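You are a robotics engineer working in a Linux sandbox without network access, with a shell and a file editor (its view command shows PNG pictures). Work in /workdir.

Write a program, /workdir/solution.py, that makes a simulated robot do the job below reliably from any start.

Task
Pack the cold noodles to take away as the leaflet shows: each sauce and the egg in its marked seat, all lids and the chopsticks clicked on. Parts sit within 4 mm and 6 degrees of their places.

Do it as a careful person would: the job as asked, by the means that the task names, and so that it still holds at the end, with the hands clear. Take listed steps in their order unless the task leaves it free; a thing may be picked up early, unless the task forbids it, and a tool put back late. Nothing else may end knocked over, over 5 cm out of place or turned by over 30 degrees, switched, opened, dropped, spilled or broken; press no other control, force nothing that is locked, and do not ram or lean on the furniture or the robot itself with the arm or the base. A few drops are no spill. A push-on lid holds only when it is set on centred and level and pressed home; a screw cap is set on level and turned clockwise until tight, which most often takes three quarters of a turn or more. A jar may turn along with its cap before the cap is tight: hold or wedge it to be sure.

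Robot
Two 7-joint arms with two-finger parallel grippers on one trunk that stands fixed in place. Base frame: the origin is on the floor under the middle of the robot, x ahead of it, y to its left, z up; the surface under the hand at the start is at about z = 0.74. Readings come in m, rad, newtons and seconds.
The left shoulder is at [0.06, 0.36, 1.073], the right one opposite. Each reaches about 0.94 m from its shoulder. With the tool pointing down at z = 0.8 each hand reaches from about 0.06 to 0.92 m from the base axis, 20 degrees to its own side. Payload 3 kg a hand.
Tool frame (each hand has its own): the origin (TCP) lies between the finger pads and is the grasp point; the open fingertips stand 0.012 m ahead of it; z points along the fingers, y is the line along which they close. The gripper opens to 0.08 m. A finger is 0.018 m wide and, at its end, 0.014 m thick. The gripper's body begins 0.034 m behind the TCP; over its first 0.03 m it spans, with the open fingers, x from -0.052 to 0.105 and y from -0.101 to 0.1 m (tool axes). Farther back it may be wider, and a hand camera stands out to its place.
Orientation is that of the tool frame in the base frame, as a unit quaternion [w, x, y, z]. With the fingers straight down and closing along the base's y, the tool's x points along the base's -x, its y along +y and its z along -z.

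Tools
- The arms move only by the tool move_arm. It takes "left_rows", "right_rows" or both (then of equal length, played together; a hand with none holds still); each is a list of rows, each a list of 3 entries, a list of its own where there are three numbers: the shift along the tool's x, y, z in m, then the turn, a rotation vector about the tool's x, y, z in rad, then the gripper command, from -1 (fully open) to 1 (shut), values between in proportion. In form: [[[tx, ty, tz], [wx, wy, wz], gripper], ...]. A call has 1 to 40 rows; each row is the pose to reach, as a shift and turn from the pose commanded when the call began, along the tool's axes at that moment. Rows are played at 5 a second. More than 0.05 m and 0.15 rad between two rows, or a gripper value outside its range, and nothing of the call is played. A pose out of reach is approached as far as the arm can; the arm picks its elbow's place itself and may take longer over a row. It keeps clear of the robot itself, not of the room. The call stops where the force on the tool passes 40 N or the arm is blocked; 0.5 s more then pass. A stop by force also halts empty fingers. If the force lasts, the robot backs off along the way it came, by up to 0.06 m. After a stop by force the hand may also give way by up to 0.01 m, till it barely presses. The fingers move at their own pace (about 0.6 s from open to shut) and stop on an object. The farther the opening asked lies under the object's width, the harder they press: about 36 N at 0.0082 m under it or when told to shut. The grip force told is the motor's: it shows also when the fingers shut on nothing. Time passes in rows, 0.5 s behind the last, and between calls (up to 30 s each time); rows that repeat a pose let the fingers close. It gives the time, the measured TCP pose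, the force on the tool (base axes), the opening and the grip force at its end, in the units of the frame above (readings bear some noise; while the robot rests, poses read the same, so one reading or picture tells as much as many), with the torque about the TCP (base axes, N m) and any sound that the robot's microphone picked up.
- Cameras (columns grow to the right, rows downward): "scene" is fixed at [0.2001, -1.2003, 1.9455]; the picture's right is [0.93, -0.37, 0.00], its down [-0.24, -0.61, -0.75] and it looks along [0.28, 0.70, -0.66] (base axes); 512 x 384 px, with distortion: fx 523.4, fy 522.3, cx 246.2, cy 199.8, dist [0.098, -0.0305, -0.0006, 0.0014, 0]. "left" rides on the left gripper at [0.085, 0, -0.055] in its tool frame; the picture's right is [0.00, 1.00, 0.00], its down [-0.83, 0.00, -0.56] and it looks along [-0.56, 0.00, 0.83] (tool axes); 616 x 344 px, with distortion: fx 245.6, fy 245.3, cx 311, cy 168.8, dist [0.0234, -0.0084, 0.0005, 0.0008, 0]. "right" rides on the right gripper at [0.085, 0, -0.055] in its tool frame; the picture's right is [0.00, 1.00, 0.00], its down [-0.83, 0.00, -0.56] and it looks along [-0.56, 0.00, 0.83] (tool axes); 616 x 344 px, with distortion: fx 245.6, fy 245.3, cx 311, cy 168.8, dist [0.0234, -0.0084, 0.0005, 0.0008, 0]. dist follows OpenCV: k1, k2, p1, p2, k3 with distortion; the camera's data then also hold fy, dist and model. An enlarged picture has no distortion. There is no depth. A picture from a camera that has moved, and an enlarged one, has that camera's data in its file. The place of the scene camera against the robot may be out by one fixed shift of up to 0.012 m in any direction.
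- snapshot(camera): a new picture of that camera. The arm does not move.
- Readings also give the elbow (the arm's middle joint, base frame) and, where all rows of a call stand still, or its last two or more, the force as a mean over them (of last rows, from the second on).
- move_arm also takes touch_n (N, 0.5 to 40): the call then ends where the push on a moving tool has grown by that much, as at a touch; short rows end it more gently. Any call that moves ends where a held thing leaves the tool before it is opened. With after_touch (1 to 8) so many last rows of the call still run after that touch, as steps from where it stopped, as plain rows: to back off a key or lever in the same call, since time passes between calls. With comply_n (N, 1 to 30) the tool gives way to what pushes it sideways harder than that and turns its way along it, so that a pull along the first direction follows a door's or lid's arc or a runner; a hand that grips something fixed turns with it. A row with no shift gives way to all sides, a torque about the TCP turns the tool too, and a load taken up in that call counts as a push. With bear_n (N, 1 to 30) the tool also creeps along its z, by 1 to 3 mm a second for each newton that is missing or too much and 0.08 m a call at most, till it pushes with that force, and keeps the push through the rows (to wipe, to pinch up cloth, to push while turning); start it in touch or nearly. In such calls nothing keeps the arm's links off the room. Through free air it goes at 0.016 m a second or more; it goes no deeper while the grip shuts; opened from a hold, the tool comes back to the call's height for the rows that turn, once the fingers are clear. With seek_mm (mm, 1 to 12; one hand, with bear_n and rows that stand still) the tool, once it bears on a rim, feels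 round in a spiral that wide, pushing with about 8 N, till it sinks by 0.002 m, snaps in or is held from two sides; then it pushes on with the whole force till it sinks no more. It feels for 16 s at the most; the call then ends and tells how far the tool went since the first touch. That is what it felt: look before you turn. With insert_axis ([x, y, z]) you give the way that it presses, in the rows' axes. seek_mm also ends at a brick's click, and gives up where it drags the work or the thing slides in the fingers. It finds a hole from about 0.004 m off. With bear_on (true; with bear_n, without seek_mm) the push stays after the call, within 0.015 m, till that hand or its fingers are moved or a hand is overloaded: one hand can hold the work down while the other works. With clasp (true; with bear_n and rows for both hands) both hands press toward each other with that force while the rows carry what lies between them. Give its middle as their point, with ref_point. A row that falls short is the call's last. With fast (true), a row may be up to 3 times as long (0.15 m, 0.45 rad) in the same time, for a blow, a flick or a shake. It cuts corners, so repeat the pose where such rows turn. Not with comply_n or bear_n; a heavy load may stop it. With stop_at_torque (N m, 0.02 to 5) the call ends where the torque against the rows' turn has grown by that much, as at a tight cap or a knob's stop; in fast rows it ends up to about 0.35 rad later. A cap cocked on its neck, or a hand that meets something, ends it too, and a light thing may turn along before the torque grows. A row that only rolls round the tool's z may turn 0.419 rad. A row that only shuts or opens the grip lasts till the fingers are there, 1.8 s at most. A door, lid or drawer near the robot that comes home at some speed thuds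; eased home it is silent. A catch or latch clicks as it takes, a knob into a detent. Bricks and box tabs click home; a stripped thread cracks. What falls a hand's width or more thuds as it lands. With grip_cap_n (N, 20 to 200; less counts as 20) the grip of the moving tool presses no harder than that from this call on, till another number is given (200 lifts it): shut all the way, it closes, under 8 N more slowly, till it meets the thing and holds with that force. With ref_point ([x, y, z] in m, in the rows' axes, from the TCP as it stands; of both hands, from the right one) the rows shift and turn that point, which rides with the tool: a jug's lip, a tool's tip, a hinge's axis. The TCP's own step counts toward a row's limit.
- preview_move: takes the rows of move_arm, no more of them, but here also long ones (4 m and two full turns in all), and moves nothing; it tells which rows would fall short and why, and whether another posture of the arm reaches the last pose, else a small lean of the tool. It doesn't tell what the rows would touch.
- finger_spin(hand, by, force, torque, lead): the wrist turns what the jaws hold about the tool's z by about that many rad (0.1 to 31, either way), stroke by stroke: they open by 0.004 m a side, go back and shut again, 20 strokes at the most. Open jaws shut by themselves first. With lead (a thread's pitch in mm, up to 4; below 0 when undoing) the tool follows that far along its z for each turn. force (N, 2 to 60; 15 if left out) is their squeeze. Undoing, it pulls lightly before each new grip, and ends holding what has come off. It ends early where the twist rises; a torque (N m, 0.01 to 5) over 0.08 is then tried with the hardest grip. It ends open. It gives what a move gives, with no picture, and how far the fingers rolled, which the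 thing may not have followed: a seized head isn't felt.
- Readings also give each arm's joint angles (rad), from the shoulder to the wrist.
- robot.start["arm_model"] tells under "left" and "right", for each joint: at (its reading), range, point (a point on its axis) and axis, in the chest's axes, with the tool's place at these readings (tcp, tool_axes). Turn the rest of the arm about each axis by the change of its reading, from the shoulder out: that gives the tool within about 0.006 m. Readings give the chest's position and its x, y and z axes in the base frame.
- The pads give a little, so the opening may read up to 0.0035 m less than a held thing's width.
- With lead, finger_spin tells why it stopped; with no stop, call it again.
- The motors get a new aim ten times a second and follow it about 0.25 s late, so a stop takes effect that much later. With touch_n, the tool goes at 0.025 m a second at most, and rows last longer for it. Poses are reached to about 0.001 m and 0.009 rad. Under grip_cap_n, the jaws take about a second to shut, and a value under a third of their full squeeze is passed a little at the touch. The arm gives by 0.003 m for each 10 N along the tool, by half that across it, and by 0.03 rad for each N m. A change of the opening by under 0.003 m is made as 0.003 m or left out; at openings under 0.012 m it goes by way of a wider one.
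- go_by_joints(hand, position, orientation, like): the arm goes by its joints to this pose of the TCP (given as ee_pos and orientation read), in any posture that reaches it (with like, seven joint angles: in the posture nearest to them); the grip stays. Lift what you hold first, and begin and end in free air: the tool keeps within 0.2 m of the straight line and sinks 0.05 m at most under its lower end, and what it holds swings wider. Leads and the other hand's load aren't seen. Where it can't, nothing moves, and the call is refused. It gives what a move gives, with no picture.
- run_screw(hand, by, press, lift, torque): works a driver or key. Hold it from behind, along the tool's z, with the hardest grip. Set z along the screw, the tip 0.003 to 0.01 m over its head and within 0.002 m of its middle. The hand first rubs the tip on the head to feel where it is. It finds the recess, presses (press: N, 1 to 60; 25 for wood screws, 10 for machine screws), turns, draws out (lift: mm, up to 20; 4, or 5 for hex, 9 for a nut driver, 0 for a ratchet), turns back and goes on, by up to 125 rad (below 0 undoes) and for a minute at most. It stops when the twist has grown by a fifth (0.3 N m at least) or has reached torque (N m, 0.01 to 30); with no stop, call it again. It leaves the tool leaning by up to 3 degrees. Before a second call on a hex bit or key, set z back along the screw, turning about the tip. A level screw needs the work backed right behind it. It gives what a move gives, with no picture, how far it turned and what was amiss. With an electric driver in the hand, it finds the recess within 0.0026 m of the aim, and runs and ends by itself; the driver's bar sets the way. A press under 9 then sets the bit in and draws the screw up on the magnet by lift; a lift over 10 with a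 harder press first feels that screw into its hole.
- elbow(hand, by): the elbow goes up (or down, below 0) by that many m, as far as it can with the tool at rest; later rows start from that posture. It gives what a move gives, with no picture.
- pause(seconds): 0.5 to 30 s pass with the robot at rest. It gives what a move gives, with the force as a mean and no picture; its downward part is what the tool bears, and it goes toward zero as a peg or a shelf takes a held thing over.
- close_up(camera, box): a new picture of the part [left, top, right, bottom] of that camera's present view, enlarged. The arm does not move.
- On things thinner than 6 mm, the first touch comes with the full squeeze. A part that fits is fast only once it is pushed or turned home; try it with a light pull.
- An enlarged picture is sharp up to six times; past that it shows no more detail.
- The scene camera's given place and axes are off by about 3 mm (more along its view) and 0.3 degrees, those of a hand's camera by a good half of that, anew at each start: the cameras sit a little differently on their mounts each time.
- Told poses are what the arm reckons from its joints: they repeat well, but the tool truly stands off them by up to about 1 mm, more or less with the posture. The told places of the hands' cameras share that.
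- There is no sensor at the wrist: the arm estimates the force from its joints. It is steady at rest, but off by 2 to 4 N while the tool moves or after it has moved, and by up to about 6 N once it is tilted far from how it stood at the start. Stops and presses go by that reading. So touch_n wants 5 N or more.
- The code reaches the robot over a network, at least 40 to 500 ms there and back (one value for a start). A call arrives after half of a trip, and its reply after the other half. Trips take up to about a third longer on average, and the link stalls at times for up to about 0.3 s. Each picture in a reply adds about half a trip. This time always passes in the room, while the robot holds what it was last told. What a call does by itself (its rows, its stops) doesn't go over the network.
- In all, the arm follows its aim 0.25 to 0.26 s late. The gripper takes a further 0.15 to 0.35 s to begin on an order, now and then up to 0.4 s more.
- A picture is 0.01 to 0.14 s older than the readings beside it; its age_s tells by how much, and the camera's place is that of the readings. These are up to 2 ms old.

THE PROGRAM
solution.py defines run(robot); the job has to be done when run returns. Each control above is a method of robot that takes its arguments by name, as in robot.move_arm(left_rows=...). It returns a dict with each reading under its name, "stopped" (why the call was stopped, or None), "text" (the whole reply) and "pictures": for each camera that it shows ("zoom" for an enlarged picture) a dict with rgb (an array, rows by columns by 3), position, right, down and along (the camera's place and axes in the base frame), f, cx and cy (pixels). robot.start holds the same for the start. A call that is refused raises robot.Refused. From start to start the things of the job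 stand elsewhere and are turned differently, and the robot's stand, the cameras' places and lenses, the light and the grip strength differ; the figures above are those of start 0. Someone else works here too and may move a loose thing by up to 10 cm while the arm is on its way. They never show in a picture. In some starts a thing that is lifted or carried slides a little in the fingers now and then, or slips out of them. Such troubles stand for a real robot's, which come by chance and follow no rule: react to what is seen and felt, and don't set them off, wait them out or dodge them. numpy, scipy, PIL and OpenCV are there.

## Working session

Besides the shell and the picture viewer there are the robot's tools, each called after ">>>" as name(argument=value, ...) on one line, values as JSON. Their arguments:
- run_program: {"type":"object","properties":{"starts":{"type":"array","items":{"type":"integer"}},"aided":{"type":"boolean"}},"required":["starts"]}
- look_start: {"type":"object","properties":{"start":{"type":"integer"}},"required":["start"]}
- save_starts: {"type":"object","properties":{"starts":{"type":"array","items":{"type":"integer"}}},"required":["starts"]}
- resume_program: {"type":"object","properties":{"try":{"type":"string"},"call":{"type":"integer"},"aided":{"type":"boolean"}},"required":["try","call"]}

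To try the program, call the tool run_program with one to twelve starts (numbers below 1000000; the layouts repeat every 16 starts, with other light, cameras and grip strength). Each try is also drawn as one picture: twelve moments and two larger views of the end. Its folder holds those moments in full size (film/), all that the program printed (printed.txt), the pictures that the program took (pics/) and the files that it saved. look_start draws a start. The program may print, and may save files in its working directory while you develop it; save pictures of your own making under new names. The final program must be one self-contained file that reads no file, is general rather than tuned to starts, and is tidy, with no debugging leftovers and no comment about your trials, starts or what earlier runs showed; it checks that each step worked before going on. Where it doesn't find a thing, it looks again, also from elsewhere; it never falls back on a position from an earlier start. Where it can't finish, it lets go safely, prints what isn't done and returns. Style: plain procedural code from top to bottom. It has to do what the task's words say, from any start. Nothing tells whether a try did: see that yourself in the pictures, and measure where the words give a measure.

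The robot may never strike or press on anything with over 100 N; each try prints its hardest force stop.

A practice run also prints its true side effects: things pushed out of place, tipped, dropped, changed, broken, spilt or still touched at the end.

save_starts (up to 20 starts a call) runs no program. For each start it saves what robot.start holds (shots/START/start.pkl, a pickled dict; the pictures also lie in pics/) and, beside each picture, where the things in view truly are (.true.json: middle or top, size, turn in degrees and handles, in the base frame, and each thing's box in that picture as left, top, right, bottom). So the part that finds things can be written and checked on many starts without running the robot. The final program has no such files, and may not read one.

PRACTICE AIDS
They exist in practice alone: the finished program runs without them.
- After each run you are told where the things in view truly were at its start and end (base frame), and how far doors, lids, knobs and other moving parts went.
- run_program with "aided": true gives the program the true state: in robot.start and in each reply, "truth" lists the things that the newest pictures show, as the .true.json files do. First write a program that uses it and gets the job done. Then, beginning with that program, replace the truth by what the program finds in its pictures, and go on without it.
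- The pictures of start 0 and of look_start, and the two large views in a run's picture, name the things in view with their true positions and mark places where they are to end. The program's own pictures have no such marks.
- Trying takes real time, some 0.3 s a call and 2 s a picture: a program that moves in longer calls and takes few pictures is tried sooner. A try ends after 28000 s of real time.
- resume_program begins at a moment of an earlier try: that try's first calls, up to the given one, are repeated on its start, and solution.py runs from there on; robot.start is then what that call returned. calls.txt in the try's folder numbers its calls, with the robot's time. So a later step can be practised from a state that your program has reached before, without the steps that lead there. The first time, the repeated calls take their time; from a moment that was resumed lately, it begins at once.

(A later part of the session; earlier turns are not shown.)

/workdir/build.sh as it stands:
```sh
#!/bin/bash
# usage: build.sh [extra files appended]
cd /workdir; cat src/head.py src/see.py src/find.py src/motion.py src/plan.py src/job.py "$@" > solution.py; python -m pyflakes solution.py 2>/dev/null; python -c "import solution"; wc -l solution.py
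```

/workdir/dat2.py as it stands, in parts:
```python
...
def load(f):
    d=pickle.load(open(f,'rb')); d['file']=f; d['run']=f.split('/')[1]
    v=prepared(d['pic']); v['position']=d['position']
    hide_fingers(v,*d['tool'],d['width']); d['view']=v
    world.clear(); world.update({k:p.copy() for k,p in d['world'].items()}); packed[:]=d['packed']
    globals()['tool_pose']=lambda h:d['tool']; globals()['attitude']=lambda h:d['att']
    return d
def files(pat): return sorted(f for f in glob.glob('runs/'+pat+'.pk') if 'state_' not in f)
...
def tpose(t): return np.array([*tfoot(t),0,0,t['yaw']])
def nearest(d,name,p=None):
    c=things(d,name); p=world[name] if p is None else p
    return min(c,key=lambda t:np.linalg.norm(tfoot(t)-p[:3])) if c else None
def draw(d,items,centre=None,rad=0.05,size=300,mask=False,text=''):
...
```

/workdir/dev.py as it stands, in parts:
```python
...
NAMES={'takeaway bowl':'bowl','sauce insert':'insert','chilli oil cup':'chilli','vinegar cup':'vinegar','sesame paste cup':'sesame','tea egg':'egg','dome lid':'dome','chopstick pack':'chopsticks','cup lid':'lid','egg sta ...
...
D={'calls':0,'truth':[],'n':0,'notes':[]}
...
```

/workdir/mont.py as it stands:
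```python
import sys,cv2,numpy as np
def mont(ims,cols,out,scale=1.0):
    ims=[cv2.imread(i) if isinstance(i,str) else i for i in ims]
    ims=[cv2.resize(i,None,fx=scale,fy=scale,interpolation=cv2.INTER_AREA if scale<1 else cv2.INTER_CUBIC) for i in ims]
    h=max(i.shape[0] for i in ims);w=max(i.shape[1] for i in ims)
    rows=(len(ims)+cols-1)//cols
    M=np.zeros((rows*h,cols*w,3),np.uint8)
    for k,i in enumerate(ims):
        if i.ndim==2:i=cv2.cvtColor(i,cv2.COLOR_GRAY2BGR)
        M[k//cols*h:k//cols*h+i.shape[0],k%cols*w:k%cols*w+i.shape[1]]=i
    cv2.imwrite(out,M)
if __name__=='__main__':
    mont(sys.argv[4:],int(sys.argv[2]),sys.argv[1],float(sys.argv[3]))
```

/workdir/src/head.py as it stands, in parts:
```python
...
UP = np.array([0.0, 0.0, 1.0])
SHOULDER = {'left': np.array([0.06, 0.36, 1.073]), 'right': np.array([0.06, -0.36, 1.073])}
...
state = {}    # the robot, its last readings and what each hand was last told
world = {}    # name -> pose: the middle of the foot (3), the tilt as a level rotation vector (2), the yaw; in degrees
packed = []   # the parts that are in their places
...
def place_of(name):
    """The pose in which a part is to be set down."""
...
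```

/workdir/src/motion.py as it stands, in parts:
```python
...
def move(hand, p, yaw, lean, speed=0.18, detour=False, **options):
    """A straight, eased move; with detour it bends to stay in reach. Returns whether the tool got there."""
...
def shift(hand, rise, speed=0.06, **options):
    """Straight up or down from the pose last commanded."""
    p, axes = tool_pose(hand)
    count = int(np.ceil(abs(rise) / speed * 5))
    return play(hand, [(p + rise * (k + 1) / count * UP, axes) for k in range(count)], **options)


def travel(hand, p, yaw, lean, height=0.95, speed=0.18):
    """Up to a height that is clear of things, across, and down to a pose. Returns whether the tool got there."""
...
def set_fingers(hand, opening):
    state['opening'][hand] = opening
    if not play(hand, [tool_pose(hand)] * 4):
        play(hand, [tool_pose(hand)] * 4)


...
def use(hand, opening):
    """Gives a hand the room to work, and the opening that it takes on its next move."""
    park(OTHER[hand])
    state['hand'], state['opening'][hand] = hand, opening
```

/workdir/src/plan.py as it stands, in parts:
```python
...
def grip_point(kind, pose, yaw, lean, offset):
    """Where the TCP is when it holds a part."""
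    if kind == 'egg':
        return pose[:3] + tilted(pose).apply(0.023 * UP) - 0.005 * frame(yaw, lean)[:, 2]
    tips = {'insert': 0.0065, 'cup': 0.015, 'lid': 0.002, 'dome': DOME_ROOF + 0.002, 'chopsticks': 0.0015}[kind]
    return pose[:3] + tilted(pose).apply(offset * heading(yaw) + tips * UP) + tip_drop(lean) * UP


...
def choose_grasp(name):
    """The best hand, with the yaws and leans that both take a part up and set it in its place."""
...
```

```bash
cd /workdir && for s in 20 22 24 27 28; do echo "#### $s"; sed -n '/=== PACK chopsticks/,$p' runs/026_start$s/log.txt | cut -c1-160 | grep -v "keys\|pick_up\|NOTE" | head -38; done
```

```text
#### 20
=== PACK chopsticks call 207
 grasp chopsticks {'cost': 0.76, 'hand': 'left', 'take': [94.37, 20.0], 'put': [84.94, 20.0], 'offset': 0.03, 'wide': 0.04}
  locate chopsticks [ 0.6071  0.0561  0.752   0.1719 -0.048  94.296 ] err [0.1 0.1 0. ] dyaw 0.3 tilt 0/0
   move True call 214 off [0.6 0.1 0.6] [ 0. -0.] F [2.2, -2.3, 2.5]
  locate chopsticks [ 0.6074  0.0565  0.752  -0.5517 -0.0558 94.3048] err [0.4 0.5 0. ] dyaw 0.3 tilt 1/0
   move True call 216 off [ 0.1  0.  -0.8] [-0.1  0.2] F [3.0, -1.7, 2.1]
   fingers 0.0120 0.0182 36.9
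 look 40 set_down left call 220 t 370.3
  in_fingers chopsticks change [ 0.9  0.3  0.4  0.3 -0.   0.2] err [0.7 0.7 3.4] dyaw 0.2 tilt 0/4 w 0.0182 37.4
  locate dome [ 0.7916  0.0344  0.7952  0.      0.     84.9354] err [ 1.6  0.4 -0.8] dyaw 0.9 tilt 0/0
   move True call 223 off [ 0.  -0.5  1.5] [-0.4  0. ] F [0.0, -1.2, 4.1]
   fingers 0.0300 0.0304 0.0
  set_down chopsticks True call 225
 press chopsticks ['right', np.float64(174.93539350329434), 20]
 look 41 sits_in_place right call 229 t 387.1
  locate dome [ 0.7915  0.0343  0.7945  0.      0.     84.9425] err [ 0.5  0.3 -1.5] dyaw 1.9 tilt 0/0
  locate chopsticks [ 0.7911  0.0328  0.8621 -4.8401  0.3905 83.5944] err [ 0.1 -1.2 -0.9] dyaw -0.4 tilt 5/7
  sits chopsticks True [-0.4 -1.5 -1.9 -4.8  0.4 -1.3]
   fingers 0.0400 0.04 0.0
   move True call 231 off [ 0.4  0.6 -0.6] [-0.3  0.2] F [-0.3, 1.7, 0.4]
   push [0.7932 0.033  0.8848] [-2.3, 2.5, 2.7] False
   push [0.7933 0.0332 0.8841] [-3.5, 1.2, 6.6] False
   push [0.7938 0.0333 0.8837] [-5.3, -0.2, 12.5] False
   push [0.7937 0.0335 0.8834] [-6.6, -1.2, 16.6] False
   push [0.7938 0.0336 0.8829] [-6.2, -1.3, 21.4] False
   push [0.7943 0.0338 0.8827] [-8.0, -2.7, 27.0] False
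   push [0.7946 0.034  0.8823] [-9.3, -3.6, 31.3] False
  press_home chopsticks False call 239
 grasp chopsticks {'cost': 0.72, 'hand': 'left', 'take': [83.59, 20.0], 'put': [84.94, 20.0], 'offset': 0.03, 'wide': 0.03}
  locate chopsticks [ 0.7901  0.0346  0.8631  4.0534 -0.5512 83.9391] err [0.1 0.6 0.1] dyaw -0.1 tilt 4/21
   move True call 245 off [-0.   0.3  0. ] [ 0.2 -0.1] F [0.4, 0.0, 1.6]
  locate chopsticks [ 0.7902  0.035   0.8639  3.6436 -0.4076 83.9282] err [0.2 1.  0.9] dyaw -0.1 tilt 4/21
   move True call 247 off [ 0.5  0.7 -0.6] [ 0.  -0.1] F [1.9, -0.4, 1.2]
   fingers 0.0120 0.0188 37.1
 look 44 set_down left call 251 t 418.9
  in_fingers chopsticks change [ 0.5 -0.  -3.3  0.3  0.   0.3] err [ 0.1  1.9 -5.8] dyaw -0.3 tilt 4/7 w 0.0187 37.1
  locate dome [ 0.7926  0.0341  0.7948  0.      0.     84.9471] err [ 0.6  0.1 -1.2] dyaw 0.9 tilt 0/0
   move True call 254 off [-0.4  0.1 -0. ] [ 0.  -0.1] F [2.1, -2.5, 1.3]
#### 22
=== PACK chopsticks call 200
 grasp chopsticks {'cost': 1.46, 'hand': 'left', 'take': [90.22, 20.0], 'put': [98.63, 20.0], 'offset': 0.08, 'wide': 0.04}
  locate chopsticks [ 0.6021  0.0634  0.752   0.6798  0.0252 90.2163] err [-0.9 -1.6  0. ] dyaw 0.2 tilt 1/0
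   move True call 206 off [-0.4  0.2 -0.6] [ 0.1 -0.1] F [-2.0, 0.3, -1.6]
  locate chopsticks [ 0.6023  0.0635  0.752  -0.0574 -0.0123 90.2985] err [-0.7 -1.5  0. ] dyaw 0.3 tilt 0/0
   move True call 208 off [ 0.6 -0.3  0.5] [-0.   0.4] F [-1.0, 1.4, -0.5]
   fingers 0.0120 0.0185 36.8
 look 39 set_down left call 212 t 398.1
  in_fingers chopsticks change [ 0.2  1.3 -2.4  0.7  0.1 -0.3] err [-0.9 -0.3 -3.1] dyaw 0.1 tilt 1/0 w 0.0185 36.7
  locate dome [ 0.7327  0.0388  0.7957  0.      0.     98.6287] err [ 0.7 -1.2 -1.3] dyaw -0.4 tilt 0/0
   move True call 215 off [0.  0.7 0.2] [ 0.  -0.1] F [-1.3, 0.6, -0.2]
   fingers 0.0300 0.0295 0.0
  set_down chopsticks True call 217
 press chopsticks ['left', np.float64(8.628694527414808), 0]
 look 40 sits_in_place left call 219 t 411.2
  locate dome [ 0.7303  0.0388  0.7955  0.      0.     98.6318] err [-1.7 -1.2 -1.5] dyaw -0.4 tilt 0/0
  locate chopsticks [ 0.7289  0.0351  0.8627  0.1042  0.0788 99.1727] err [-1.1 -3.9 -1.3] dyaw 3.2 tilt 0/24
  sits chopsticks False [-1.5 -3.7 -1.3  0.1  0.1  0.5]
  press_home chopsticks False call 219
 grasp chopsticks {'cost': 0.71, 'hand': 'left', 'take': [-80.83, 10.0], 'put': [-81.37, 10.0], 'offset': 0.03, 'wide': 0.03}
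  locate chopsticks [ 0.7292  0.0358  0.8629  0.3604  0.0275 95.3991] err [-0.8 -3.2 -1.1] dyaw -0.6 tilt 0/24
   move True call 224 off [-0.6 -0.1 -0.6] [ 0.4 -0. ] F [0.1, 0.2, -1.5]
  locate chopsticks [ 0.729   0.0358  0.8628  8.0586  0.7856 94.9951] err [-1.  -3.2 -1.2] dyaw -1.0 tilt 8/24
   move True call 226 off [-0.5 -0.5 -0.2] [-0.1  0.1] F [-0.6, -1.7, -0.5]
   fingers 0.0120 0.0206 33.8
 look 43 set_down left call 230 t 428.5
  in_fingers chopsticks change [ -0.7  -3.6  -7.6 -13.7  -2.3  -0.8] err [-0.5 -7.8 -9.3] dyaw 0.0 tilt 6/23 w 0.0206 33.8
  locate dome [ 0.7308  0.0402  0.7958  0.      0.     98.632 ] err [-0.2  0.2 -1.2] dyaw 0.6 tilt 0/0
   move True call 233 off [ 0.3 -0.2 -0.1] [ 0.3 -0.1] F [0.8, -1.1, -0.9]
   fingers 0.0300 0.0307 0.0
  set_down chopsticks True call 235
 press chopsticks ['left', np.float64(-171.36804458104052), 0]
 look 44 sits_in_place left call 237 t 442.0
  locate dome [ 0.7312  0.04    0.7961  0.      0.     98.6176] err [ 0.2  0.  -0.9] dyaw 0.6 tilt 0/0
  locate chopsticks [ 0.7226  0.0496  0.8643  0.0041 -0.0546 98.3731] err [-7.4  3.6  5.3] dyaw 0.4 tilt 0/27
  sits chopsticks False [-8.7  9.6  0.3  0.  -0.1 -0.2]
  press_home chopsticks False call 237
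 grasp chopsticks {'cost': 0.69, 'hand': 'left', 'take': [-81.63, 10.0], 'put': [-81.38, 10.0], 'offset': 0.03, 'wide': 0.03}
#### 24
=== PACK chopsticks call 352
 grasp chopsticks {'cost': 1.57, 'hand': 'left', 'take': [81.08, 30.0], 'put': [114.73, 30.0], 'offset': 0.08, 'wide': 0.04}
  locate chopsticks [ 0.5938  0.0592  0.752   1.2226 -0.3079 81.028 ] err [-0.2  0.2  0. ] dyaw 0.0 tilt 1/0
   move True call 358 off [-0.1 -0.1 -0.2] [-0.  -0.4] F [-0.3, -1.5, 0.6]
  locate chopsticks [ 0.5938  0.0581  0.752   0.4688 -0.098  81.1079] err [-0.2 -0.9  0. ] dyaw 0.1 tilt 0/0
   move True call 360 off [ 0.3  0.  -0.3] [-0.2  0.2] F [1.4, -0.7, 1.0]
   fingers 0.0120 0.0176 43.4
 look 78 set_down left call 364 t 597.4
  in_fingers chopsticks change [-0.   1.2 -2.3  0.6  0.3 -0.2] err [ 1.  -0.1 -2.8] dyaw -0.4 tilt 1/0 w 0.0176 43.4
  locate dome [  0.7635   0.0432   0.7954   0.       0.     114.734 ] err [ 1.5 -0.8 -0.6] dyaw 2.7 tilt 0/0
   move True call 367 off [ 0.1  0.3 -0.4] [ 0.4 -0.1] F [1.5, -2.9, 1.5]
   fingers 0.0300 0.0297 0.0
  set_down chopsticks True call 369
 press chopsticks ['left', np.float64(24.734038984135964), 0]
 look 79 sits_in_place left call 371 t 609.1
  locate dome [  0.7614   0.044    0.7953   0.       0.     114.7375] err [-0.6 -0.  -0.7] dyaw 2.7 tilt 0/0
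  locate chopsticks [  0.7635   0.0359   0.8641   3.2998   1.633  115.1123] err [ 0.5 -7.1 10.1] dyaw 2.1 tilt 4/0
  sits chopsticks False [ 2.1 -8.   0.1  3.3  1.6  0.4]
  press_home chopsticks False call 371
 grasp chopsticks {'cost': 0.88, 'hand': 'left', 'take': [115.11, 30.0], 'put': [114.74, 30.0], 'offset': 0.03, 'wide': 0.03}
  locate chopsticks [  0.7653   0.0336   0.8632   7.2514   3.5804 113.9488] err [ 2.3 -9.4  9.2] dyaw 0.9 tilt 8/0
   move True call 376 off [-0.3 -0.3  0.6] [0.2 0.1] F [1.2, -1.6, 2.6]
  locate chopsticks [  0.7654   0.0332   0.8621   7.7856   3.4742 113.8726] err [ 2.4 -9.8  8.1] dyaw 0.9 tilt 9/0
   move True call 378 off [-0.3  0.2 -0.2] [-0.2  0.1] F [1.1, -1.4, 1.7]
   fingers 0.0120 0.0117 0.0
   fingers 0.0330 0.0326 0.0
 look 82 survey left call 383 t 629.8
  survey bowl [0.762 0.043 0.74  0.    0.    0.   ] err [ 0.2 -0.6  0. ] dyaw 0.0 tilt 0/0
  survey chopsticks [  0.871   0.019   0.746   0.      0.    113.017] err [ 108.2  -24.4 -107.9] dyaw 0.0 tilt 0/0
 grasp chopsticks None
 look 83 survey left call 385 t 631.7
  survey bowl [0.762 0.043 0.74  0.    0.    0.   ] err [ 0.2 -0.6  0. ] dyaw 0.0 tilt 0/0
  survey chopsticks [  0.875   0.008   0.747   0.      0.    113.063] err [ 112.4  -34.9 -107.5] dyaw 0.1 tilt 0/0
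 grasp chopsticks None
 look 84 survey left call 387 t 633.6
  survey bowl [0.762 0.043 0.74  0.    0.    0.   ] err [ 0.2 -0.6  0. ] dyaw 0.0 tilt 0/0
  survey chopsticks [  0.861   0.039   0.748   0.      0.    112.938] err [  98.5   -4.3 -106.4] dyaw -0.1 tilt 0/0
 grasp chopsticks None
#### 27
=== PACK chopsticks call 197
 grasp chopsticks {'cost': 1.44, 'hand': 'left', 'take': [95.64, 20.0], 'put': [89.94, 20.0], 'offset': 0.08, 'wide': 0.04}
  locate chopsticks [ 0.5968  0.0663  0.752   0.7287  0.1031 95.5698] err [-0.2  0.3  0. ] dyaw -0.4 tilt 1/0
   move True call 204 off [ 0.  -1.3  0.4] [ 0.2 -0.1] F [-2.3, 1.3, 0.1]
  locate chopsticks [ 0.5971  0.0654  0.752  -0.0567  0.0191 95.643 ] err [ 0.1 -0.6  0. ] dyaw -0.4 tilt 0/0
   move True call 206 off [-0.1  0.1 -0.5] [-0.   0.1] F [0.6, 0.4, -0.3]
   fingers 0.0120 0.017 41.6
 look 37 set_down left call 210 t 374.8
  in_fingers chopsticks change [-0.6  1.3 -2.3  0.7 -0.1 -0.1] err [-0.9  0.5 -2.3] dyaw 0.1 tilt 1/0 w 0.017 40.7
  locate dome [ 0.7599  0.0598  0.7945  0.      0.     89.9441] err [-0.1 -1.2 -2.5] dyaw 0.9 tilt 0/0
   move True call 213 off [-0.3  0.1 -0.4] [0.1 0.1] F [-0.2, 0.9, 0.8]
   fingers 0.0300 0.03 0.1
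  set_down chopsticks True call 215
 press chopsticks ['left', np.float64(-0.05591522992966702), 0]
 look 38 sits_in_place left call 217 t 386.8
  locate dome [ 0.7591  0.0608  0.7966  0.      0.     89.9436] err [-0.9 -0.2 -0.4] dyaw 0.9 tilt 0/0
  locate chopsticks [ 0.7603  0.0567  0.8633 -3.6553 -0.0484 88.281 ] err [ 0.3 -2.3  8.3] dyaw -1.7 tilt 4/0
  sits chopsticks False [ 1.3 -4.1 -0.7 -3.7 -0.  -1.7]
  press_home chopsticks False call 217
 grasp chopsticks {'cost': 0.72, 'hand': 'left', 'take': [88.28, 20.0], 'put': [89.94, 20.0], 'offset': 0.03, 'wide': 0.03}
  locate chopsticks [ 0.7615  0.0513  0.8624  3.4797 -0.0953 89.6641] err [ 1.5 -7.7  7.4] dyaw -0.3 tilt 3/0
   move True call 222 off [ 0.5 -0.2  0.5] [-0.1  0. ] F [0.2, 0.6, 0.3]
  locate chopsticks [ 0.7616  0.0506  0.8617  3.8252 -0.0377 89.9339] err [ 1.6 -8.4  6.7] dyaw -0.1 tilt 4/0
   move True call 224 off [-0.3 -0.2  0.1] [0.1 0.1] F [-0.4, 1.4, -0.8]
   fingers 0.0120 0.0166 42.0
   >> call 226 401.6 stopped in row 2 (left hand): the held thing left the tool; the commanded pose is now the measured one
   move False call 226 off [  0.    0.2 -16.9] [ 0.1 -0.2] F [-0.3, 0.4, -2.1]
  set_down chopsticks False call 226
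 look 41 survey left call 229 t 407.3
  survey bowl [0.759 0.061 0.74  0.    0.    0.   ] err [-5.9 -0.2  0. ] dyaw 0.0 tilt 0/0
  survey chopsticks [ 0.863  0.063  0.748  0.     0.    86.359] err [  99.     4.1 -107.3] dyaw 0.4 tilt 0/0
 grasp chopsticks None
 look 42 survey left call 231 t 409.4
  survey bowl [0.759 0.061 0.74  0.    0.    0.   ] err [-5.9 -0.2  0. ] dyaw 0.0 tilt 0/0
  survey chopsticks [ 0.861  0.063  0.748  0.     0.    86.397] err [  97.3    3.6 -106.6] dyaw 0.4 tilt 0/0
 grasp chopsticks None
 look 43 survey left call 233 t 411.6
  survey bowl [0.759 0.061 0.74  0.    0.    0.   ] err [-5.9 -0.2  0. ] dyaw 0.0 tilt 0/0
#### 28
=== PACK chopsticks call 204
 grasp chopsticks {'cost': 2.22, 'hand': 'right', 'take': [-89.37, 30.0], 'put': [-77.84, 30.0], 'offset': 0.08, 'wide': 0.04}
  locate chopsticks [ 0.6492  0.0523  0.752  -0.8027  0.0438 90.3922] err [-0.8  0.3  0. ] dyaw 0.4 tilt 1/0
   move True call 212 off [-0.3  0.4  0.3] [0.4 0.2] F [-0.7, -1.9, -0.7]
  locate chopsticks [ 0.6496  0.0524  0.752  -0.2421 -0.0483 90.4857] err [-0.4  0.4  0. ] dyaw 0.5 tilt 0/0
   move True call 214 off [-0.1 -0.3 -0. ] [-0.4 -0. ] F [-0.9, -1.0, -0.6]
   fingers 0.0120 0.0185 31.9
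 look 39 set_down right call 218 t 378.6
  in_fingers chopsticks change [-0.1 -1.3 -4.4 -1.7 -0.4  0. ] err [-0.6  0.1 -4.1] dyaw 0.5 tilt 1/1 w 0.0185 31.9
  locate dome [  0.7772   0.0865   0.7942   0.       0.     102.1624] err [-0.8  1.5 -1.8] dyaw 2.2 tilt 0/0
   move True call 221 off [ 0.2  0.1 -0.1] [0.2 0.2] F [-0.5, -2.4, -0.1]
   fingers 0.0300 0.0296 0.0
  set_down chopsticks True call 223
 press chopsticks ['left', np.float64(-167.8375765322972), 0]
 look 40 sits_in_place left call 227 t 395.4
  locate dome [  0.7778   0.085    0.7945   0.       0.     102.1632] err [-0.2 -0.  -1.5] dyaw 2.2 tilt 0/0
  locate chopsticks [  0.7873   0.0833   0.8642  -2.6894  -0.4415 102.8641] err [ 9.3 -3.7 10.2] dyaw 1.9 tilt 3/0
  sits chopsticks False [ 9.6 -1.6  0.2 -2.7 -0.4  0.7]
  press_home chopsticks False call 227
 grasp chopsticks {'cost': 0.76, 'hand': 'left', 'take': [102.86, 25.0], 'put': [102.16, 25.0], 'offset': 0.03, 'wide': 0.03}
  locate chopsticks [  0.7808   0.0819   0.8646  -3.9475  -0.7672 101.7964] err [ 2.8 -5.1 10.6] dyaw 0.8 tilt 4/0
   move True call 233 off [0.7 1.3 0.5] [0.4 0.1] F [-1.3, 1.6, 0.2]
  locate chopsticks [  0.7804   0.0822   0.8645  -3.892   -0.7553 101.5956] err [ 2.4 -4.8 10.5] dyaw 0.6 tilt 4/0
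   move True call 235 off [-0.5 -0.1 -0.3] [0.1 0.1] F [-0.2, 1.1, 1.5]
   fingers 0.0120 0.0184 31.7
   >> call 237 415.5 stopped in row 2 (left hand): the held thing left the tool; the commanded pose is now the measured one
   move False call 237 off [  0.1   0.1 -16.6] [-0.   0.2] F [-2.3, 0.8, -1.1]
  set_down chopsticks False call 237
 look 43 survey left call 240 t 421.2
  survey bowl [0.778 0.085 0.74  0.    0.    0.   ] err [ 0.8 -0.2  0. ] dyaw 0.0 tilt 0/0
  survey chopsticks [  0.871   0.143   0.745   0.      0.    103.024] err [  94.2   55.2 -108.7] dyaw 0.0 tilt 0/0
 grasp chopsticks {'cost': 1.58, 'hand': 'left', 'take': [103.02, 25.0], 'put': [102.16, 25.0], 'offset': 0.08, 'wide': 0.04}
  locate chopsticks None [([0.777, 0.088, 0.859], 0)]
 look 45 survey left call 246 t 435.1
  survey bowl [0.778 0.085 0.74  0.    0.    0.   ] err [ 0.8 -0.2  0. ] dyaw 0.0 tilt 0/0
  survey chopsticks [  0.868   0.142   0.749   0.      0.    103.096] err [  90.9   53.8 -105.4] dyaw 0.1 tilt 0/0
 grasp chopsticks {'cost': 1.51, 'hand': 'left', 'take': [103.1, 25.0], 'put': [102.16, 25.0], 'offset': 0.08, 'wide': 0.04}
  locate chopsticks None [([0.777, 0.088, 0.859], 0)]
```

```bash
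cd /workdir && cat > tlib.py <<'E'

def restore(robot,run,call):
    s=pickle.load(open('/workdir/runs/%s/state_%03d.pk'%(run,call),'rb'))
    world.clear(); world.update(s['world']); packed[:]=s['packed']; state.update(s['state'])
    state.update(robot=robot,reading=robot.start)
    for h in SHOULDER: state['opening'][h]=robot.start[h+'_grip_width']
def tru(robot,*names,cam=None):
    T=robot.snapshot(camera=cam or state['hand'])['truth']
    return [(NAMES[t['name']],t['centre'],t['yaw'],t['tilt']) for t in T if NAMES.get(t['name']) in names]
def say(*a): print(*a); print(*a,file=sys.__stdout__ if False else OUT)
OUT=sys.stdout
E
cat > tx.py <<'E'
def _test(robot):
    run,call={0:('026_start30',199),1:('026_start26',203)}[int(robot.start['left_ee_pos'][0]>0.76)]
    restore(robot,run,call); state['hand']='left'; packed.append('chopsticks')
    world['chopsticks']=place_of('chopsticks')-[0,0,0.009,0,0,0]
    say(tru(robot,'chopsticks','dome','bowl'), [t for t in D['truth'] if 'chopstick p' in t['name']])
    g=choose_grasp('chopsticks'); say(g); h=g['hand']; yaw,lean=g['take']
    use(h,0.034); p=grip_point('chopsticks',world['chopsticks'],yaw,lean,g['offset'])
    travel(h,p+0.03*UP,yaw,lean); move(h,p,yaw,lean,0.03,touch_n=9); set_fingers(h,0.012)
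    for k in range(6):
        shift(h,0.003,0.01); r=state['reading']; say(r[h+'_ee_pos'],r[h+'_contact_force'],r.get('heard'),r['stopped'],tru(robot,'chopsticks','dome','bowl'))
E
./build.sh dev.py tlib.py tx.py
```

```text
1018 solution.py
```

>>> resume_program(try="026_start30", call=228, aided=true)

```text
start 30: the program ran to its end; ended at 390 s after 21 calls; force stops 0; side effects: togo sticks is still touched; picture: runs/027_start30/film.png
truly, at the start (base frame, m): takeaway bowl middle [0.742, 0.052, 0.771], turned -76.0 degrees; sauce insert middle [0.659, 0.252, 0.748], turned -94.0 degrees; chilli oil cup middle [0.7, -0.179, 0.755], turned -90.0 degrees; vinegar cup middle [0.846, -0.251, 0.755], turned -99.0 degrees; sesame paste cup middle [0.688, -0.103, 0.755], turned -81.0 degrees; tea egg middle [0.804, -0.098, 0.771], turned -62.0 degrees; cup lid middle [0.603, -0.094, 0.744], turned -91.0 degrees; cup lid middle [0.623, -0.181, 0.744], turned -83.0 degrees; cup lid middle [0.637, -0.275, 0.744], turned -106.0 degrees; dome lid middle [0.839, 0.275, 0.775], turned -84.0 degrees; chopstick pack middle [0.596, 0.052, 0.757], turned -85.0 degrees; chopstick rest middle [0.596, 0.047, 0.746], turned -85.0 degrees
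truly, at the end (base frame, m): takeaway bowl middle [0.743, 0.052, 0.771], turned -76.0 degrees; sauce insert middle [0.743, 0.052, 0.8], turned -94.0 degrees; chilli oil cup middle [0.774, 0.079, 0.811], turned -46.0 degrees; vinegar cup middle [0.77, 0.019, 0.811], turned 37.0 degrees; sesame paste cup middle [0.716, 0.083, 0.811], turned -101.0 degrees; tea egg middle [0.711, 0.023, 0.823], turned 13.0 degrees; cup lid middle [0.774, 0.079, 0.826], turned -111.0 degrees; cup lid middle [0.77, 0.019, 0.824], turned -63.0 degrees; cup lid middle [0.716, 0.083, 0.824], turned -58.0 degrees; dome lid middle [0.743, 0.052, 0.831], turned -94.0 degrees; chopstick pack middle [0.741, 0.051, 0.877], turned -94.0 degrees; chopstick rest middle [0.596, 0.047, 0.746], turned -85.0 degrees; egg stand middle [0.804, -0.098, 0.747], turned -62.0 degrees; leaflet middle [1.082, 0.186, 0.873], turned -98.0 degrees
[('bowl', [0.743, 0.052, 0.771], -76.0, 0), ('dome', [0.743, 0.052, 0.831], -94.0, 0), ('chopsticks', [0.742, 0.051, 0.859], -97.0, 0)] [{'name': 'chopstick pack', 'centre': [0.742, 0.051, 0.859], 'size': [0.19, 0.02, 0.01], 'yaw': -97.0, 'tilt': 0, 'foot_top_z': [0.854, 0.864]}]
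{'cost': np.float64(0.7250342678544612), 'hand': 'left', 'take': (np.float64(87.10886673755337), 20), 'put': (np.float64(87.10886673755337), 20), 'offset': 0.032, 'wide': 0.033}
[0.7438, 0.0844, 0.8724] [0.0, 1.1, 0.7] None None [('bowl', [0.743, 0.052, 0.771], -76.0, 0), ('dome', [0.743, 0.052, 0.831], -94.0, 0), ('chopsticks', [0.742, 0.05, 0.862], -94.0, 0)]
[0.744, 0.0847, 0.8752] [-0.7, 1.5, 0.4] None None [('bowl', [0.743, 0.052, 0.771], -76.0, 0), ('dome', [0.743, 0.052, 0.831], -94.0, 0), ('chopsticks', [0.742, 0.05, 0.864], -94.0, 0)]
[0.7441, 0.0847, 0.879] [-1.4, 1.1, 0.8] None None [('bowl', [0.743, 0.052, 0.771], -76.0, 0), ('dome', [0.743, 0.052, 0.831], -94.0, 0), ('chopsticks', [0.742, 0.05, 0.868], -94.0, 0)]
[0.7437, 0.0845, 0.8813] [-1.7, 1.6, 0.8] None None [('bowl', [0.743, 0.052, 0.771], -76.0, 0), ('dome', [0.743, 0.052, 0.831], -94.0, 0), ('chopsticks', [0.742, 0.05, 0.871], -94.0, 0)]
[0.744, 0.0846, 0.8847] [-1.3, 1.0, 0.8] None None [('bowl', [0.743, 0.052, 0.771], -76.0, 0), ('dome', [0.743, 0.052, 0.831], -94.0, 0), ('chopsticks', [0.742, 0.05, 0.874], -94.0, 0)]
[0.7436, 0.085, 0.8871] [-1.2, 0.2, 0.4] None None [('bowl', [0.743, 0.052, 0.771], -76.0, 0), ('dome', [0.743, 0.052, 0.831], -94.0, 0), ('chopsticks', [0.741, 0.051, 0.877], -94.0, 0)]
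packed 10 t=389 cpu=0 | ins0.0 chi0.9 vin1.4 ses0.9 lid0.0 lid0.0 lid0.0 egg1.5 dom0.0 !!cho2.2 dz18 |
```

>>> resume_program(try="026_start26", call=234, aided=true)

```text
start 26: the program ran to its end; ended at 439 s after 22 calls; force stops 0; side effects: togo sticks is still touched; picture: runs/028_start26/film.png
truly, at the start (base frame, m): takeaway bowl middle [0.778, 0.06, 0.771], turned -89.0 degrees; sauce insert middle [0.666, 0.293, 0.748], turned -105.0 degrees; chilli oil cup middle [0.701, -0.154, 0.755], turned -93.0 degrees; vinegar cup middle [0.722, -0.237, 0.755], turned -103.0 degrees; sesame paste cup middle [0.756, -0.059, 0.755], turned -90.0 degrees; tea egg middle [0.8, -0.143, 0.771], turned -63.0 degrees; cup lid middle [0.628, -0.097, 0.744], turned -86.0 degrees; cup lid middle [0.597, -0.184, 0.744], turned -95.0 degrees; cup lid middle [0.595, -0.291, 0.744], turned -115.0 degrees; dome lid middle [0.871, 0.297, 0.775], turned -75.0 degrees; chopstick pack middle [0.63, 0.06, 0.757], turned -102.0 degrees; chopstick rest middle [0.629, 0.055, 0.746], turned -102.0 degrees; egg stand middle [0.8, -0.143, 0.747], turned -63.0 degrees
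truly, at the end (base frame, m): takeaway bowl middle [0.779, 0.06, 0.771], turned -89.0 degrees; sauce insert middle [0.779, 0.06, 0.8], turned -106.0 degrees; chilli oil cup middle [0.815, 0.079, 0.811], turned -52.0 degrees; vinegar cup middle [0.8, 0.022, 0.811], turned 20.0 degrees; sesame paste cup middle [0.759, 0.096, 0.811], turned 174.0 degrees; tea egg middle [0.743, 0.04, 0.823], turned 12.0 degrees; cup lid middle [0.815, 0.079, 0.824], turned -115.0 degrees; cup lid middle [0.8, 0.022, 0.824], turned -100.0 degrees; cup lid middle [0.759, 0.096, 0.824], turned -67.0 degrees; dome lid middle [0.779, 0.06, 0.832], turned -106.0 degrees; chopstick pack middle [0.779, 0.061, 0.877], turned -106.0 degrees; chopstick rest middle [0.628, 0.056, 0.746], turned -103.0 degrees; leaflet middle [1.053, -0.045, 0.873], turned -94.0 degrees
[('bowl', [0.778, 0.06, 0.771], -89.0, 0), ('dome', [0.778, 0.06, 0.832], -106.0, 0), ('chopsticks', [0.779, 0.061, 0.86], -106.0, 0)] [{'name': 'chopstick pack', 'centre': [0.779, 0.061, 0.86], 'size': [0.19, 0.02, 0.01], 'yaw': -106.0, 'tilt': 0, 'foot_top_z': [0.855, 0.865]}]
{'cost': np.float64(0.7251323263620282), 'hand': 'left', 'take': (np.float64(74.71344883147718), 20), 'put': (np.float64(74.71344883147718), 20), 'offset': 0.032, 'wide': 0.033}
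[0.7871, 0.0906, 0.871] [0.9, -1.9, -3.2] None None [('bowl', [0.779, 0.06, 0.771], -89.0, 0), ('dome', [0.779, 0.06, 0.832], -106.0, 0), ('chopsticks', [0.779, 0.061, 0.86], -106.0, 0)]
[0.7873, 0.0902, 0.8783] [-1.6, -1.5, 1.2] pop None [('bowl', [0.779, 0.06, 0.771], -89.0, 0), ('dome', [0.779, 0.06, 0.832], -106.0, 0), ('chopsticks', [0.779, 0.06, 0.867], -106.0, 0)]
[0.7871, 0.0906, 0.8789] [-0.5, -1.6, 0.2] None None [('bowl', [0.779, 0.06, 0.771], -89.0, 0), ('dome', [0.779, 0.06, 0.832], -106.0, 0), ('chopsticks', [0.779, 0.061, 0.868], -106.0, 0)]
[0.7871, 0.0906, 0.8823] [0.4, -0.8, -1.4] None None [('bowl', [0.779, 0.06, 0.771], -89.0, 0), ('dome', [0.779, 0.06, 0.832], -106.0, 0), ('chopsticks', [0.779, 0.061, 0.872], -106.0, 0)]
[0.7872, 0.0904, 0.8857] [0.3, -1.6, -0.6] None None [('bowl', [0.779, 0.06, 0.771], -89.0, 0), ('dome', [0.779, 0.06, 0.832], -106.0, 0), ('chopsticks', [0.779, 0.061, 0.875], -106.0, 0)]
[0.787, 0.0907, 0.8881] [0.1, -1.2, -1.1] None None [('bowl', [0.779, 0.06, 0.771], -89.0, 0), ('dome', [0.779, 0.06, 0.832], -106.0, 0), ('chopsticks', [0.779, 0.061, 0.877], -106.0, 0)]
packed 10 t=438 cpu=0 | ins0.0 chi1.5 vin1.4 ses0.8 lid0.0 lid0.0 lid0.0 egg0.8 dom0.0 !!cho1.0 dz18 | heard: pop@10
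```

```bash
cd /workdir && grep -l "heard: pop" runs/*/log.txt runs/*/printed.txt 2>/dev/null; cat > h1.py <<'E'
from dat2 import *
ims=[]
for f in files('026_start*/*'):
    d=load(f)
    if d['name']=='chopsticks' and d['tag'] in('set_down','sits_in_place') and d['run'][9:] in('22','25','30','20'):
        if sum(1 for i in ims if i[0]==(d['run'],d['tag'])): continue
        t=nearest(d,'dome'); p=tpose(t)
        ims.append(((d['run'],d['tag']),draw(d,[('dome',p,(0,0,255))] if d['tag']=='set_down' else [],p[:3]+0.065*UP,0.04,380)))
mont([i[1] for i in ims],4,'v/a.png')
E
python h1.py
```

```text
runs/026_start30/log.txt
runs/028_start26/log.txt
runs/026_start30/printed.txt
runs/028_start26/printed.txt
```

View /workdir/v/a.png

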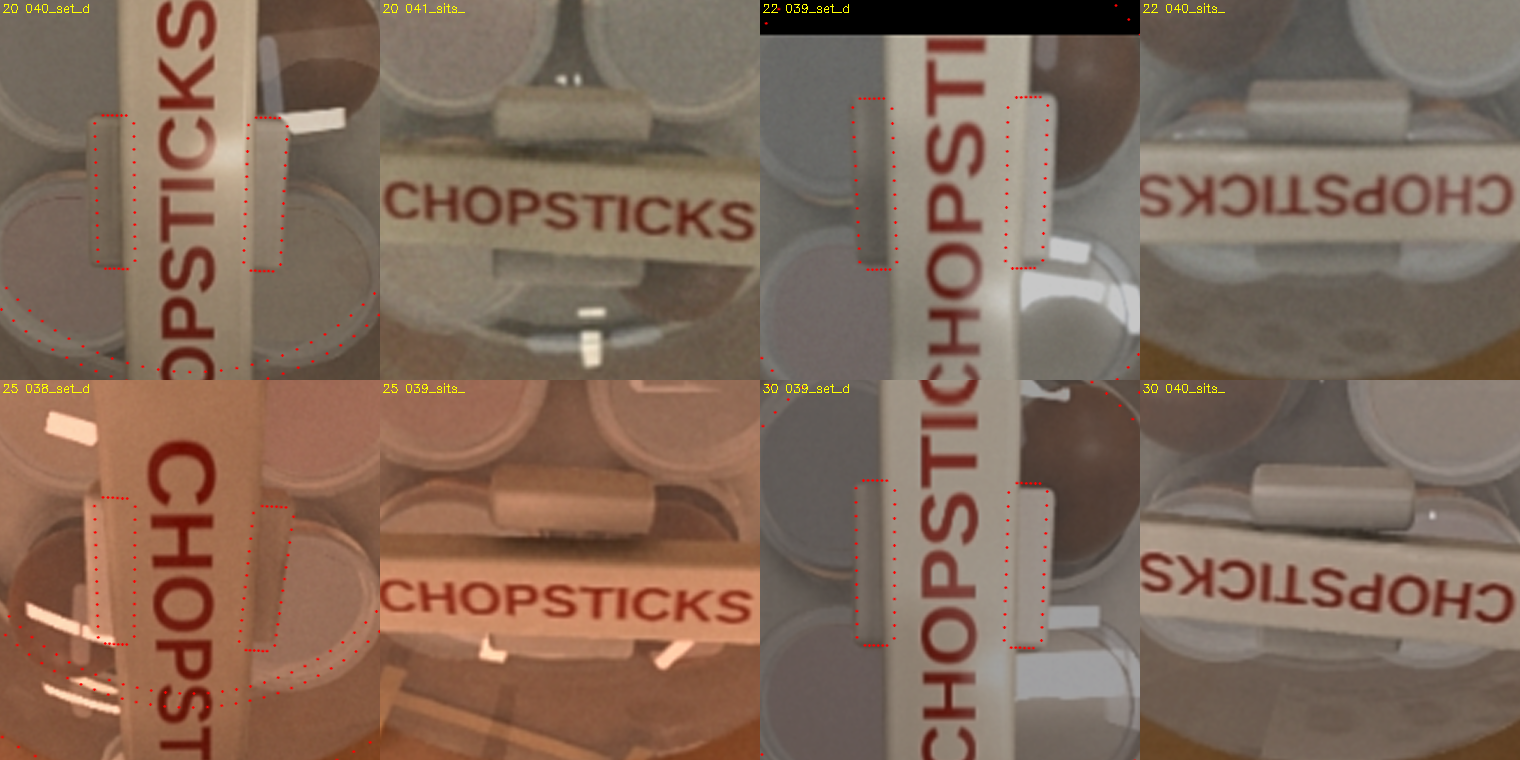

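```bash
cd /workdir && for s in 20 24 25 27 28 29; do echo "#### $s"; sed -n '/=== PACK dome/,/=== PACK chop/p' runs/026_start$s/log.txt | cut -c1-150 | grep  "grasp\|locate\|in_fin\|heard:\|move True call.*\|push\|fingers 0.023" | sed 's/ \+/ /g' ; grep "locate insert" runs/026_start$s/log.txt | tail -1; done
```

```text
#### 20
 grasp dome {'cost': 0.79, 'hand': 'left', 'take': [-181.06, 15.0], 'put': [-187.0, 15.0], 'offset': 0.02, 'wide': 0.05}
 locate dome [ 0.8314 0.3178 0.74 0. 0. 85.1489] err [0.4 0.8 0. ] dyaw 0.1 tilt 0/0
 move True call 187 off [-0.4 -0.2 0.3] [-0. -0.] F [0.4, -0.6, 2.1]
 locate dome [ 0.8318 0.3173 0.74 0. 0. 85.4855] err [0.8 0.3 0. ] dyaw 0.5 tilt 0/0
 move True call 189 off [ 0. 0.2 -0.7] [-0.3 0.1] F [2.2, -0.6, 0.7]
 fingers 0.0230 0.0311 36.8
 in_fingers dome change [-0.4 1. -0.4 0.4 0.8 -0.4] err [-0.3 0.9 -0.8] dyaw -0.1 tilt 1/0 w 0.0311 36.5
 locate bowl [0.7905 0.0351 0.74 0. 0. 0. ] err [0.5 1.1 0. ] dyaw 0.0 tilt 0/0
 move True call 196 off [ 0. -0.2 1.4] [ 0.4 -0.1] F [1.9, -0.4, 3.5]
 locate dome [ 0.79 0.0353 0.7969 0. 0. 84.9354] err [ 0. 0.3 -0.1] dyaw 0.9 tilt 0/0
 move True call 202 off [-0.7 0.4 -0.5] [-0.1 0. ] F [2.5, -0.7, 1.1]
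 push [0.7956 0.0351 0.8677] [2.0, -0.2, 4.1] False
 push [0.7958 0.0349 0.8675] [2.2, 0.5, 9.6] False
 push [0.796 0.0347 0.8673] [0.0, 1.5, 15.3] False
 >> call 206 343.3 heard: snap
 push [0.7959 0.0349 0.8664] [-2.1, 1.5, 20.1] True
  locate insert [  0.791    0.0356   0.7917   0.       0.     -97.0008] err [ 0.   0.6 -0.3] dyaw -0.0 tilt 0/0
#### 24
 grasp dome {'cost': 0.77, 'hand': 'left', 'take': [-167.45, 20.0], 'put': [-157.03, 20.0], 'offset': 0.02, 'wide': 0.05}
 locate dome [ 0.865 0.2952 0.74 0. 0. 105.3542] err [1. 1.2 0. ] dyaw 2.4 tilt 0/0
 move True call 332 off [0.1 1.1 0.8] [ 0.1 -0.3] F [0.2, -1.1, 2.5]
 locate dome [ 0.8648 0.2951 0.74 0. 0. 104.0807] err [0.8 1.1 0. ] dyaw 1.1 tilt 0/0
 move True call 334 off [ 0.1 -0.1 -0.8] [-0. 0.2] F [1.9, -2.1, 2.4]
 fingers 0.0230 0.031 36.4
 in_fingers dome change [ 0.3 -0.4 0. -0.1 0.6 -0.5] err [0.8 0.5 0.3] dyaw 0.3 tilt 1/0 w 0.031 36.5
 locate bowl [0.7631 0.0454 0.74 0. 0. 0. ] err [1.1 1.4 0. ] dyaw 0.0 tilt 0/0
 move True call 341 off [-0.1 -0.2 1.6] [-0.2 -0.1] F [2.3, -0.5, 4.6]
 locate dome [ 0.7623 0.0459 0.7966 0. 0. 114.734 ] err [ 0.3 0.9 -0.4] dyaw 2.7 tilt 0/0
 move True call 347 off [-0.5 -0. -0.3] [-0. 0.1] F [0.8, -1.9, 1.1]
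 push [0.7679 0.0482 0.8682] [0.8, -2.5, 5.7] False
 push [0.7682 0.0479 0.8679] [0.9, -1.0, 10.9] False
 push [0.7683 0.0478 0.8677] [-0.4, -1.4, 16.8] False
 >> call 351 572.7 heard: snap
 push [0.768 0.0478 0.8669] [-6.3, 2.8, 22.4] True
  locate insert [  0.7625   0.0431   0.792    0.       0.     -67.0296] err [0.5 0.1 0. ] dyaw -0.0 tilt 0/0
#### 25
 grasp dome {'cost': 0.86, 'hand': 'left', 'take': [-179.14, 15.0], 'put': [-166.78, 15.0], 'offset': 0.02, 'wide': 0.05}
 locate dome [ 0.8418 0.3006 0.74 0. 0. 96.3416] err [0.8 0.6 0. ] dyaw 3.3 tilt 0/0
 move True call 177 off [ 0.2 -0.1 -0.9] [-0.1 0.2] F [-2.0, 0.5, 0.9]
 locate dome [ 0.8417 0.3006 0.74 0. 0. 96.0652] err [0.7 0.6 0. ] dyaw 3.1 tilt 0/0
 move True call 179 off [-0.2 -0.5 1. ] [ 0.1 -0. ] F [-1.9, 0.7, 1.8]
 fingers 0.0230 0.0312 36.2
 in_fingers dome change [-0.4 -1.2 0.2 -0.1 0.9 -1.2] err [-0.3 -0.1 -0.2] dyaw 1.9 tilt 1/0 w 0.0312 35.2
 locate bowl [0.7756 0.0792 0.74 0. 0. 0. ] err [0.6 1.2 0. ] dyaw 0.0 tilt 0/0
 move True call 186 off [ 0.4 -0.4 1.3] [-0. -0.3] F [-0.9, 1.5, 4.2]
 locate dome [ 0.7752 0.0798 0.7968 0. 0. 104.7911] err [ 0.2 0.8 -0.2] dyaw 3.8 tilt 0/0
 move True call 192 off [ 0.5 -0.2 0. ] [ 0.2 -0.3] F [-1.0, 0.6, 1.1]
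 >> call 193 375.2 heard: snap
 push [0.7814 0.0812 0.8681] [0.1, -1.1, 3.8] True
 push [0.7815 0.0811 0.8679] [-5.9, 1.9, 12.2] True
 push [0.7816 0.0811 0.8678] [-7.3, 2.7, 16.6] True
  locate insert [  0.7753   0.0796   0.7916   0.       0.     -76.7765] err [-0.7  0.6 -0.4] dyaw 0.2 tilt 0/0
#### 27
 grasp dome {'cost': 0.84, 'hand': 'left', 'take': [-179.51, 15.0], 'put': [-180.06, 15.0], 'offset': 0.02, 'wide': 0.05}
 locate dome [ 0.831 0.2874 0.74 0. 0. 95.8048] err [1. 0.4 0. ] dyaw 0.8 tilt 0/0
 move True call 179 off [-0.1 -0.3 0.6] [ 0.2 -0. ] F [-1.7, -0.4, 0.6]
 locate dome [ 0.8306 0.2873 0.74 0. 0. 95.727 ] err [0.6 0.3 0. ] dyaw 0.7 tilt 0/0
 move True call 181 off [-0.3 0.2 0.6] [-0.2 0.1] F [1.2, 0.5, -1.4]
 fingers 0.0230 0.0311 42.0
 in_fingers dome change [-0.7 0. 0.1 -0.2 0.6 -0.2] err [ 1.1 1. -0.7] dyaw 0.3 tilt 1/0 w 0.0311 41.0
 locate bowl [0.7607 0.0619 0.74 0. 0. 0. ] err [1.7 0.9 0. ] dyaw 0.0 tilt 0/0
 move True call 188 off [-0.1 -0.5 1.3] [-0.2 0. ] F [0.1, 2.1, 4.3]
 >> call 190 338.0 heard: snap
 move True call 193 off [-0.4 -0.4 0.1] [0.2 0. ] F [-0.8, 0.3, 0.7]
 push [0.7663 0.0614 0.8681] [-1.3, 0.8, 4.9] True
 push [0.7664 0.0613 0.868 ] [-4.1, 2.3, 11.3] True
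 push [0.7666 0.0612 0.8679] [-6.3, 3.4, 17.4] True
  locate insert [  0.759    0.0609   0.7917   0.       0.     -90.0559] err [ 0.   0.9 -0.3] dyaw -0.1 tilt 0/0
#### 28
 grasp dome {'cost': 0.91, 'hand': 'left', 'take': [-180.62, 15.0], 'put': [-169.13, 15.0], 'offset': 0.02, 'wide': 0.05}
 locate dome [ 0.8469 0.2821 0.74 0. 0. 88.7627] err [-0.1 0.1 0. ] dyaw 1.8 tilt 0/0
 move True call 184 off [-0.4 0.2 0.3] [-0.4 0.1] F [-0.4, 1.1, 1.4]
 locate dome [ 0.847 0.282 0.74 0. 0. 88.3133] err [-0. -0. 0.] dyaw 1.3 tilt 0/0
 move True call 186 off [-0.3 -0.2 0.2] [ 0.1 -0.1] F [-0.5, 0.7, 0.7]
 fingers 0.0230 0.0313 32.1
 in_fingers dome change [-0.2 -1. -0.6 -0.5 1.1 -0.4] err [-0.8 -0.3 -0.9] dyaw 1.3 tilt 1/0 w 0.0313 32.2
 locate bowl [0.7779 0.0854 0.74 0. 0. 0. ] err [-0.1 0.4 0. ] dyaw 0.0 tilt 0/0
 move True call 193 off [0.3 0.2 1.5] [ 0.3 -0. ] F [-0.3, 1.1, 3.8]
 locate dome [ 0.7778 0.0856 0.7954 0. 0. 102.1618] err [-0.2 0.6 -1.6] dyaw 2.2 tilt 0/0
 move True call 199 off [-0.3 -0.2 0.1] [0.1 0.1] F [0.4, 0.4, 2.6]
 push [0.7837 0.0866 0.8677] [-0.8, 0.1, 5.1] False
 push [0.7841 0.0866 0.8673] [-0.5, 0.6, 10.9] False
 push [0.7844 0.0867 0.867 ] [-2.6, 1.5, 16.6] False
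 >> call 203 349.2 heard: snap
 push [0.7841 0.0866 0.866 ] [-8.9, 3.3, 22.3] True
  locate insert [  0.778    0.0862   0.7919   0.       0.     -79.126 ] err [-1.   0.2 -0.1] dyaw -0.1 tilt 0/0
#### 29
 grasp dome {'cost': 0.77, 'hand': 'left', 'take': [-179.46, 15.0], 'put': [-189.82, 15.0], 'offset': 0.02, 'wide': 0.05}
 locate dome [ 0.8275 0.229 0.74 0. 0. 93.1823] err [ 0.5 -0. 0. ] dyaw 1.2 tilt 0/0
 move True call 186 off [-0.4 -0.3 0.2] [0.2 0.2] F [0.5, 0.2, 1.6]
 locate dome [ 0.8269 0.229 0.74 0. 0. 94.1068] err [-0.1 0. 0. ] dyaw 2.1 tilt 0/0
 move True call 188 off [0.3 0.3 0.6] [-0.2 -0.4] F [-0.4, 0.3, 2.7]
 fingers 0.0230 0.0311 27.8
 in_fingers dome change [-0.4 -0.7 -0. -0. 1. -0.4] err [-0.3 -0.7 0.1] dyaw 2.0 tilt 0/1 w 0.0311 28.1
 locate bowl [0.7866 0.0324 0.74 0. 0. 0. ] err [-0.4 -0.6 0. ] dyaw 0.0 tilt 0/0
 move True call 195 off [ 0.4 -0.1 1.7] [-0.2 -0.1] F [-0.9, 0.8, 4.5]
 locate dome [ 0.7865 0.0324 0.7955 0. 0. 76.532 ] err [-0.5 -0.6 -1.5] dyaw -1.5 tilt 0/0
 move True call 201 off [0.4 0. 0.2] [0. 0.3] F [0.7, 1.0, 1.9]
 push [0.7928 0.0314 0.868 ] [-1.0, 1.9, 7.2] False
 push [0.7931 0.0312 0.8677] [-3.5, 2.9, 13.2] False
 >> call 204 358.1 heard: snap
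 push [0.7925 0.0312 0.8665] [-6.4, 3.0, 19.0] True
  locate insert [  0.7884   0.0323   0.7917   0.       0.     -99.8161] err [ 0.4 -0.7 -0.3] dyaw 0.2 tilt 0/0
```

```bash
cd /workdir && cat > h1.py <<'E'
from dat2 import *
ims=[]
for s in (25,24,29,20):
    L=[f for f in files('026_start%d/*'%s) if pickle.load(open(f,'rb'))['name']=='dome']
    for f in (L[1],L[2]):
        d=load(f)
        t=nearest(d,'dome'); p=tpose(t)
        ims.append(draw(d,[('dome',p,(0,0,255))],p[:3]+0.065*UP,0.03,380))
mont(ims,4,'v/a.png')
E
python h1.py
```

```text
(no output)
```

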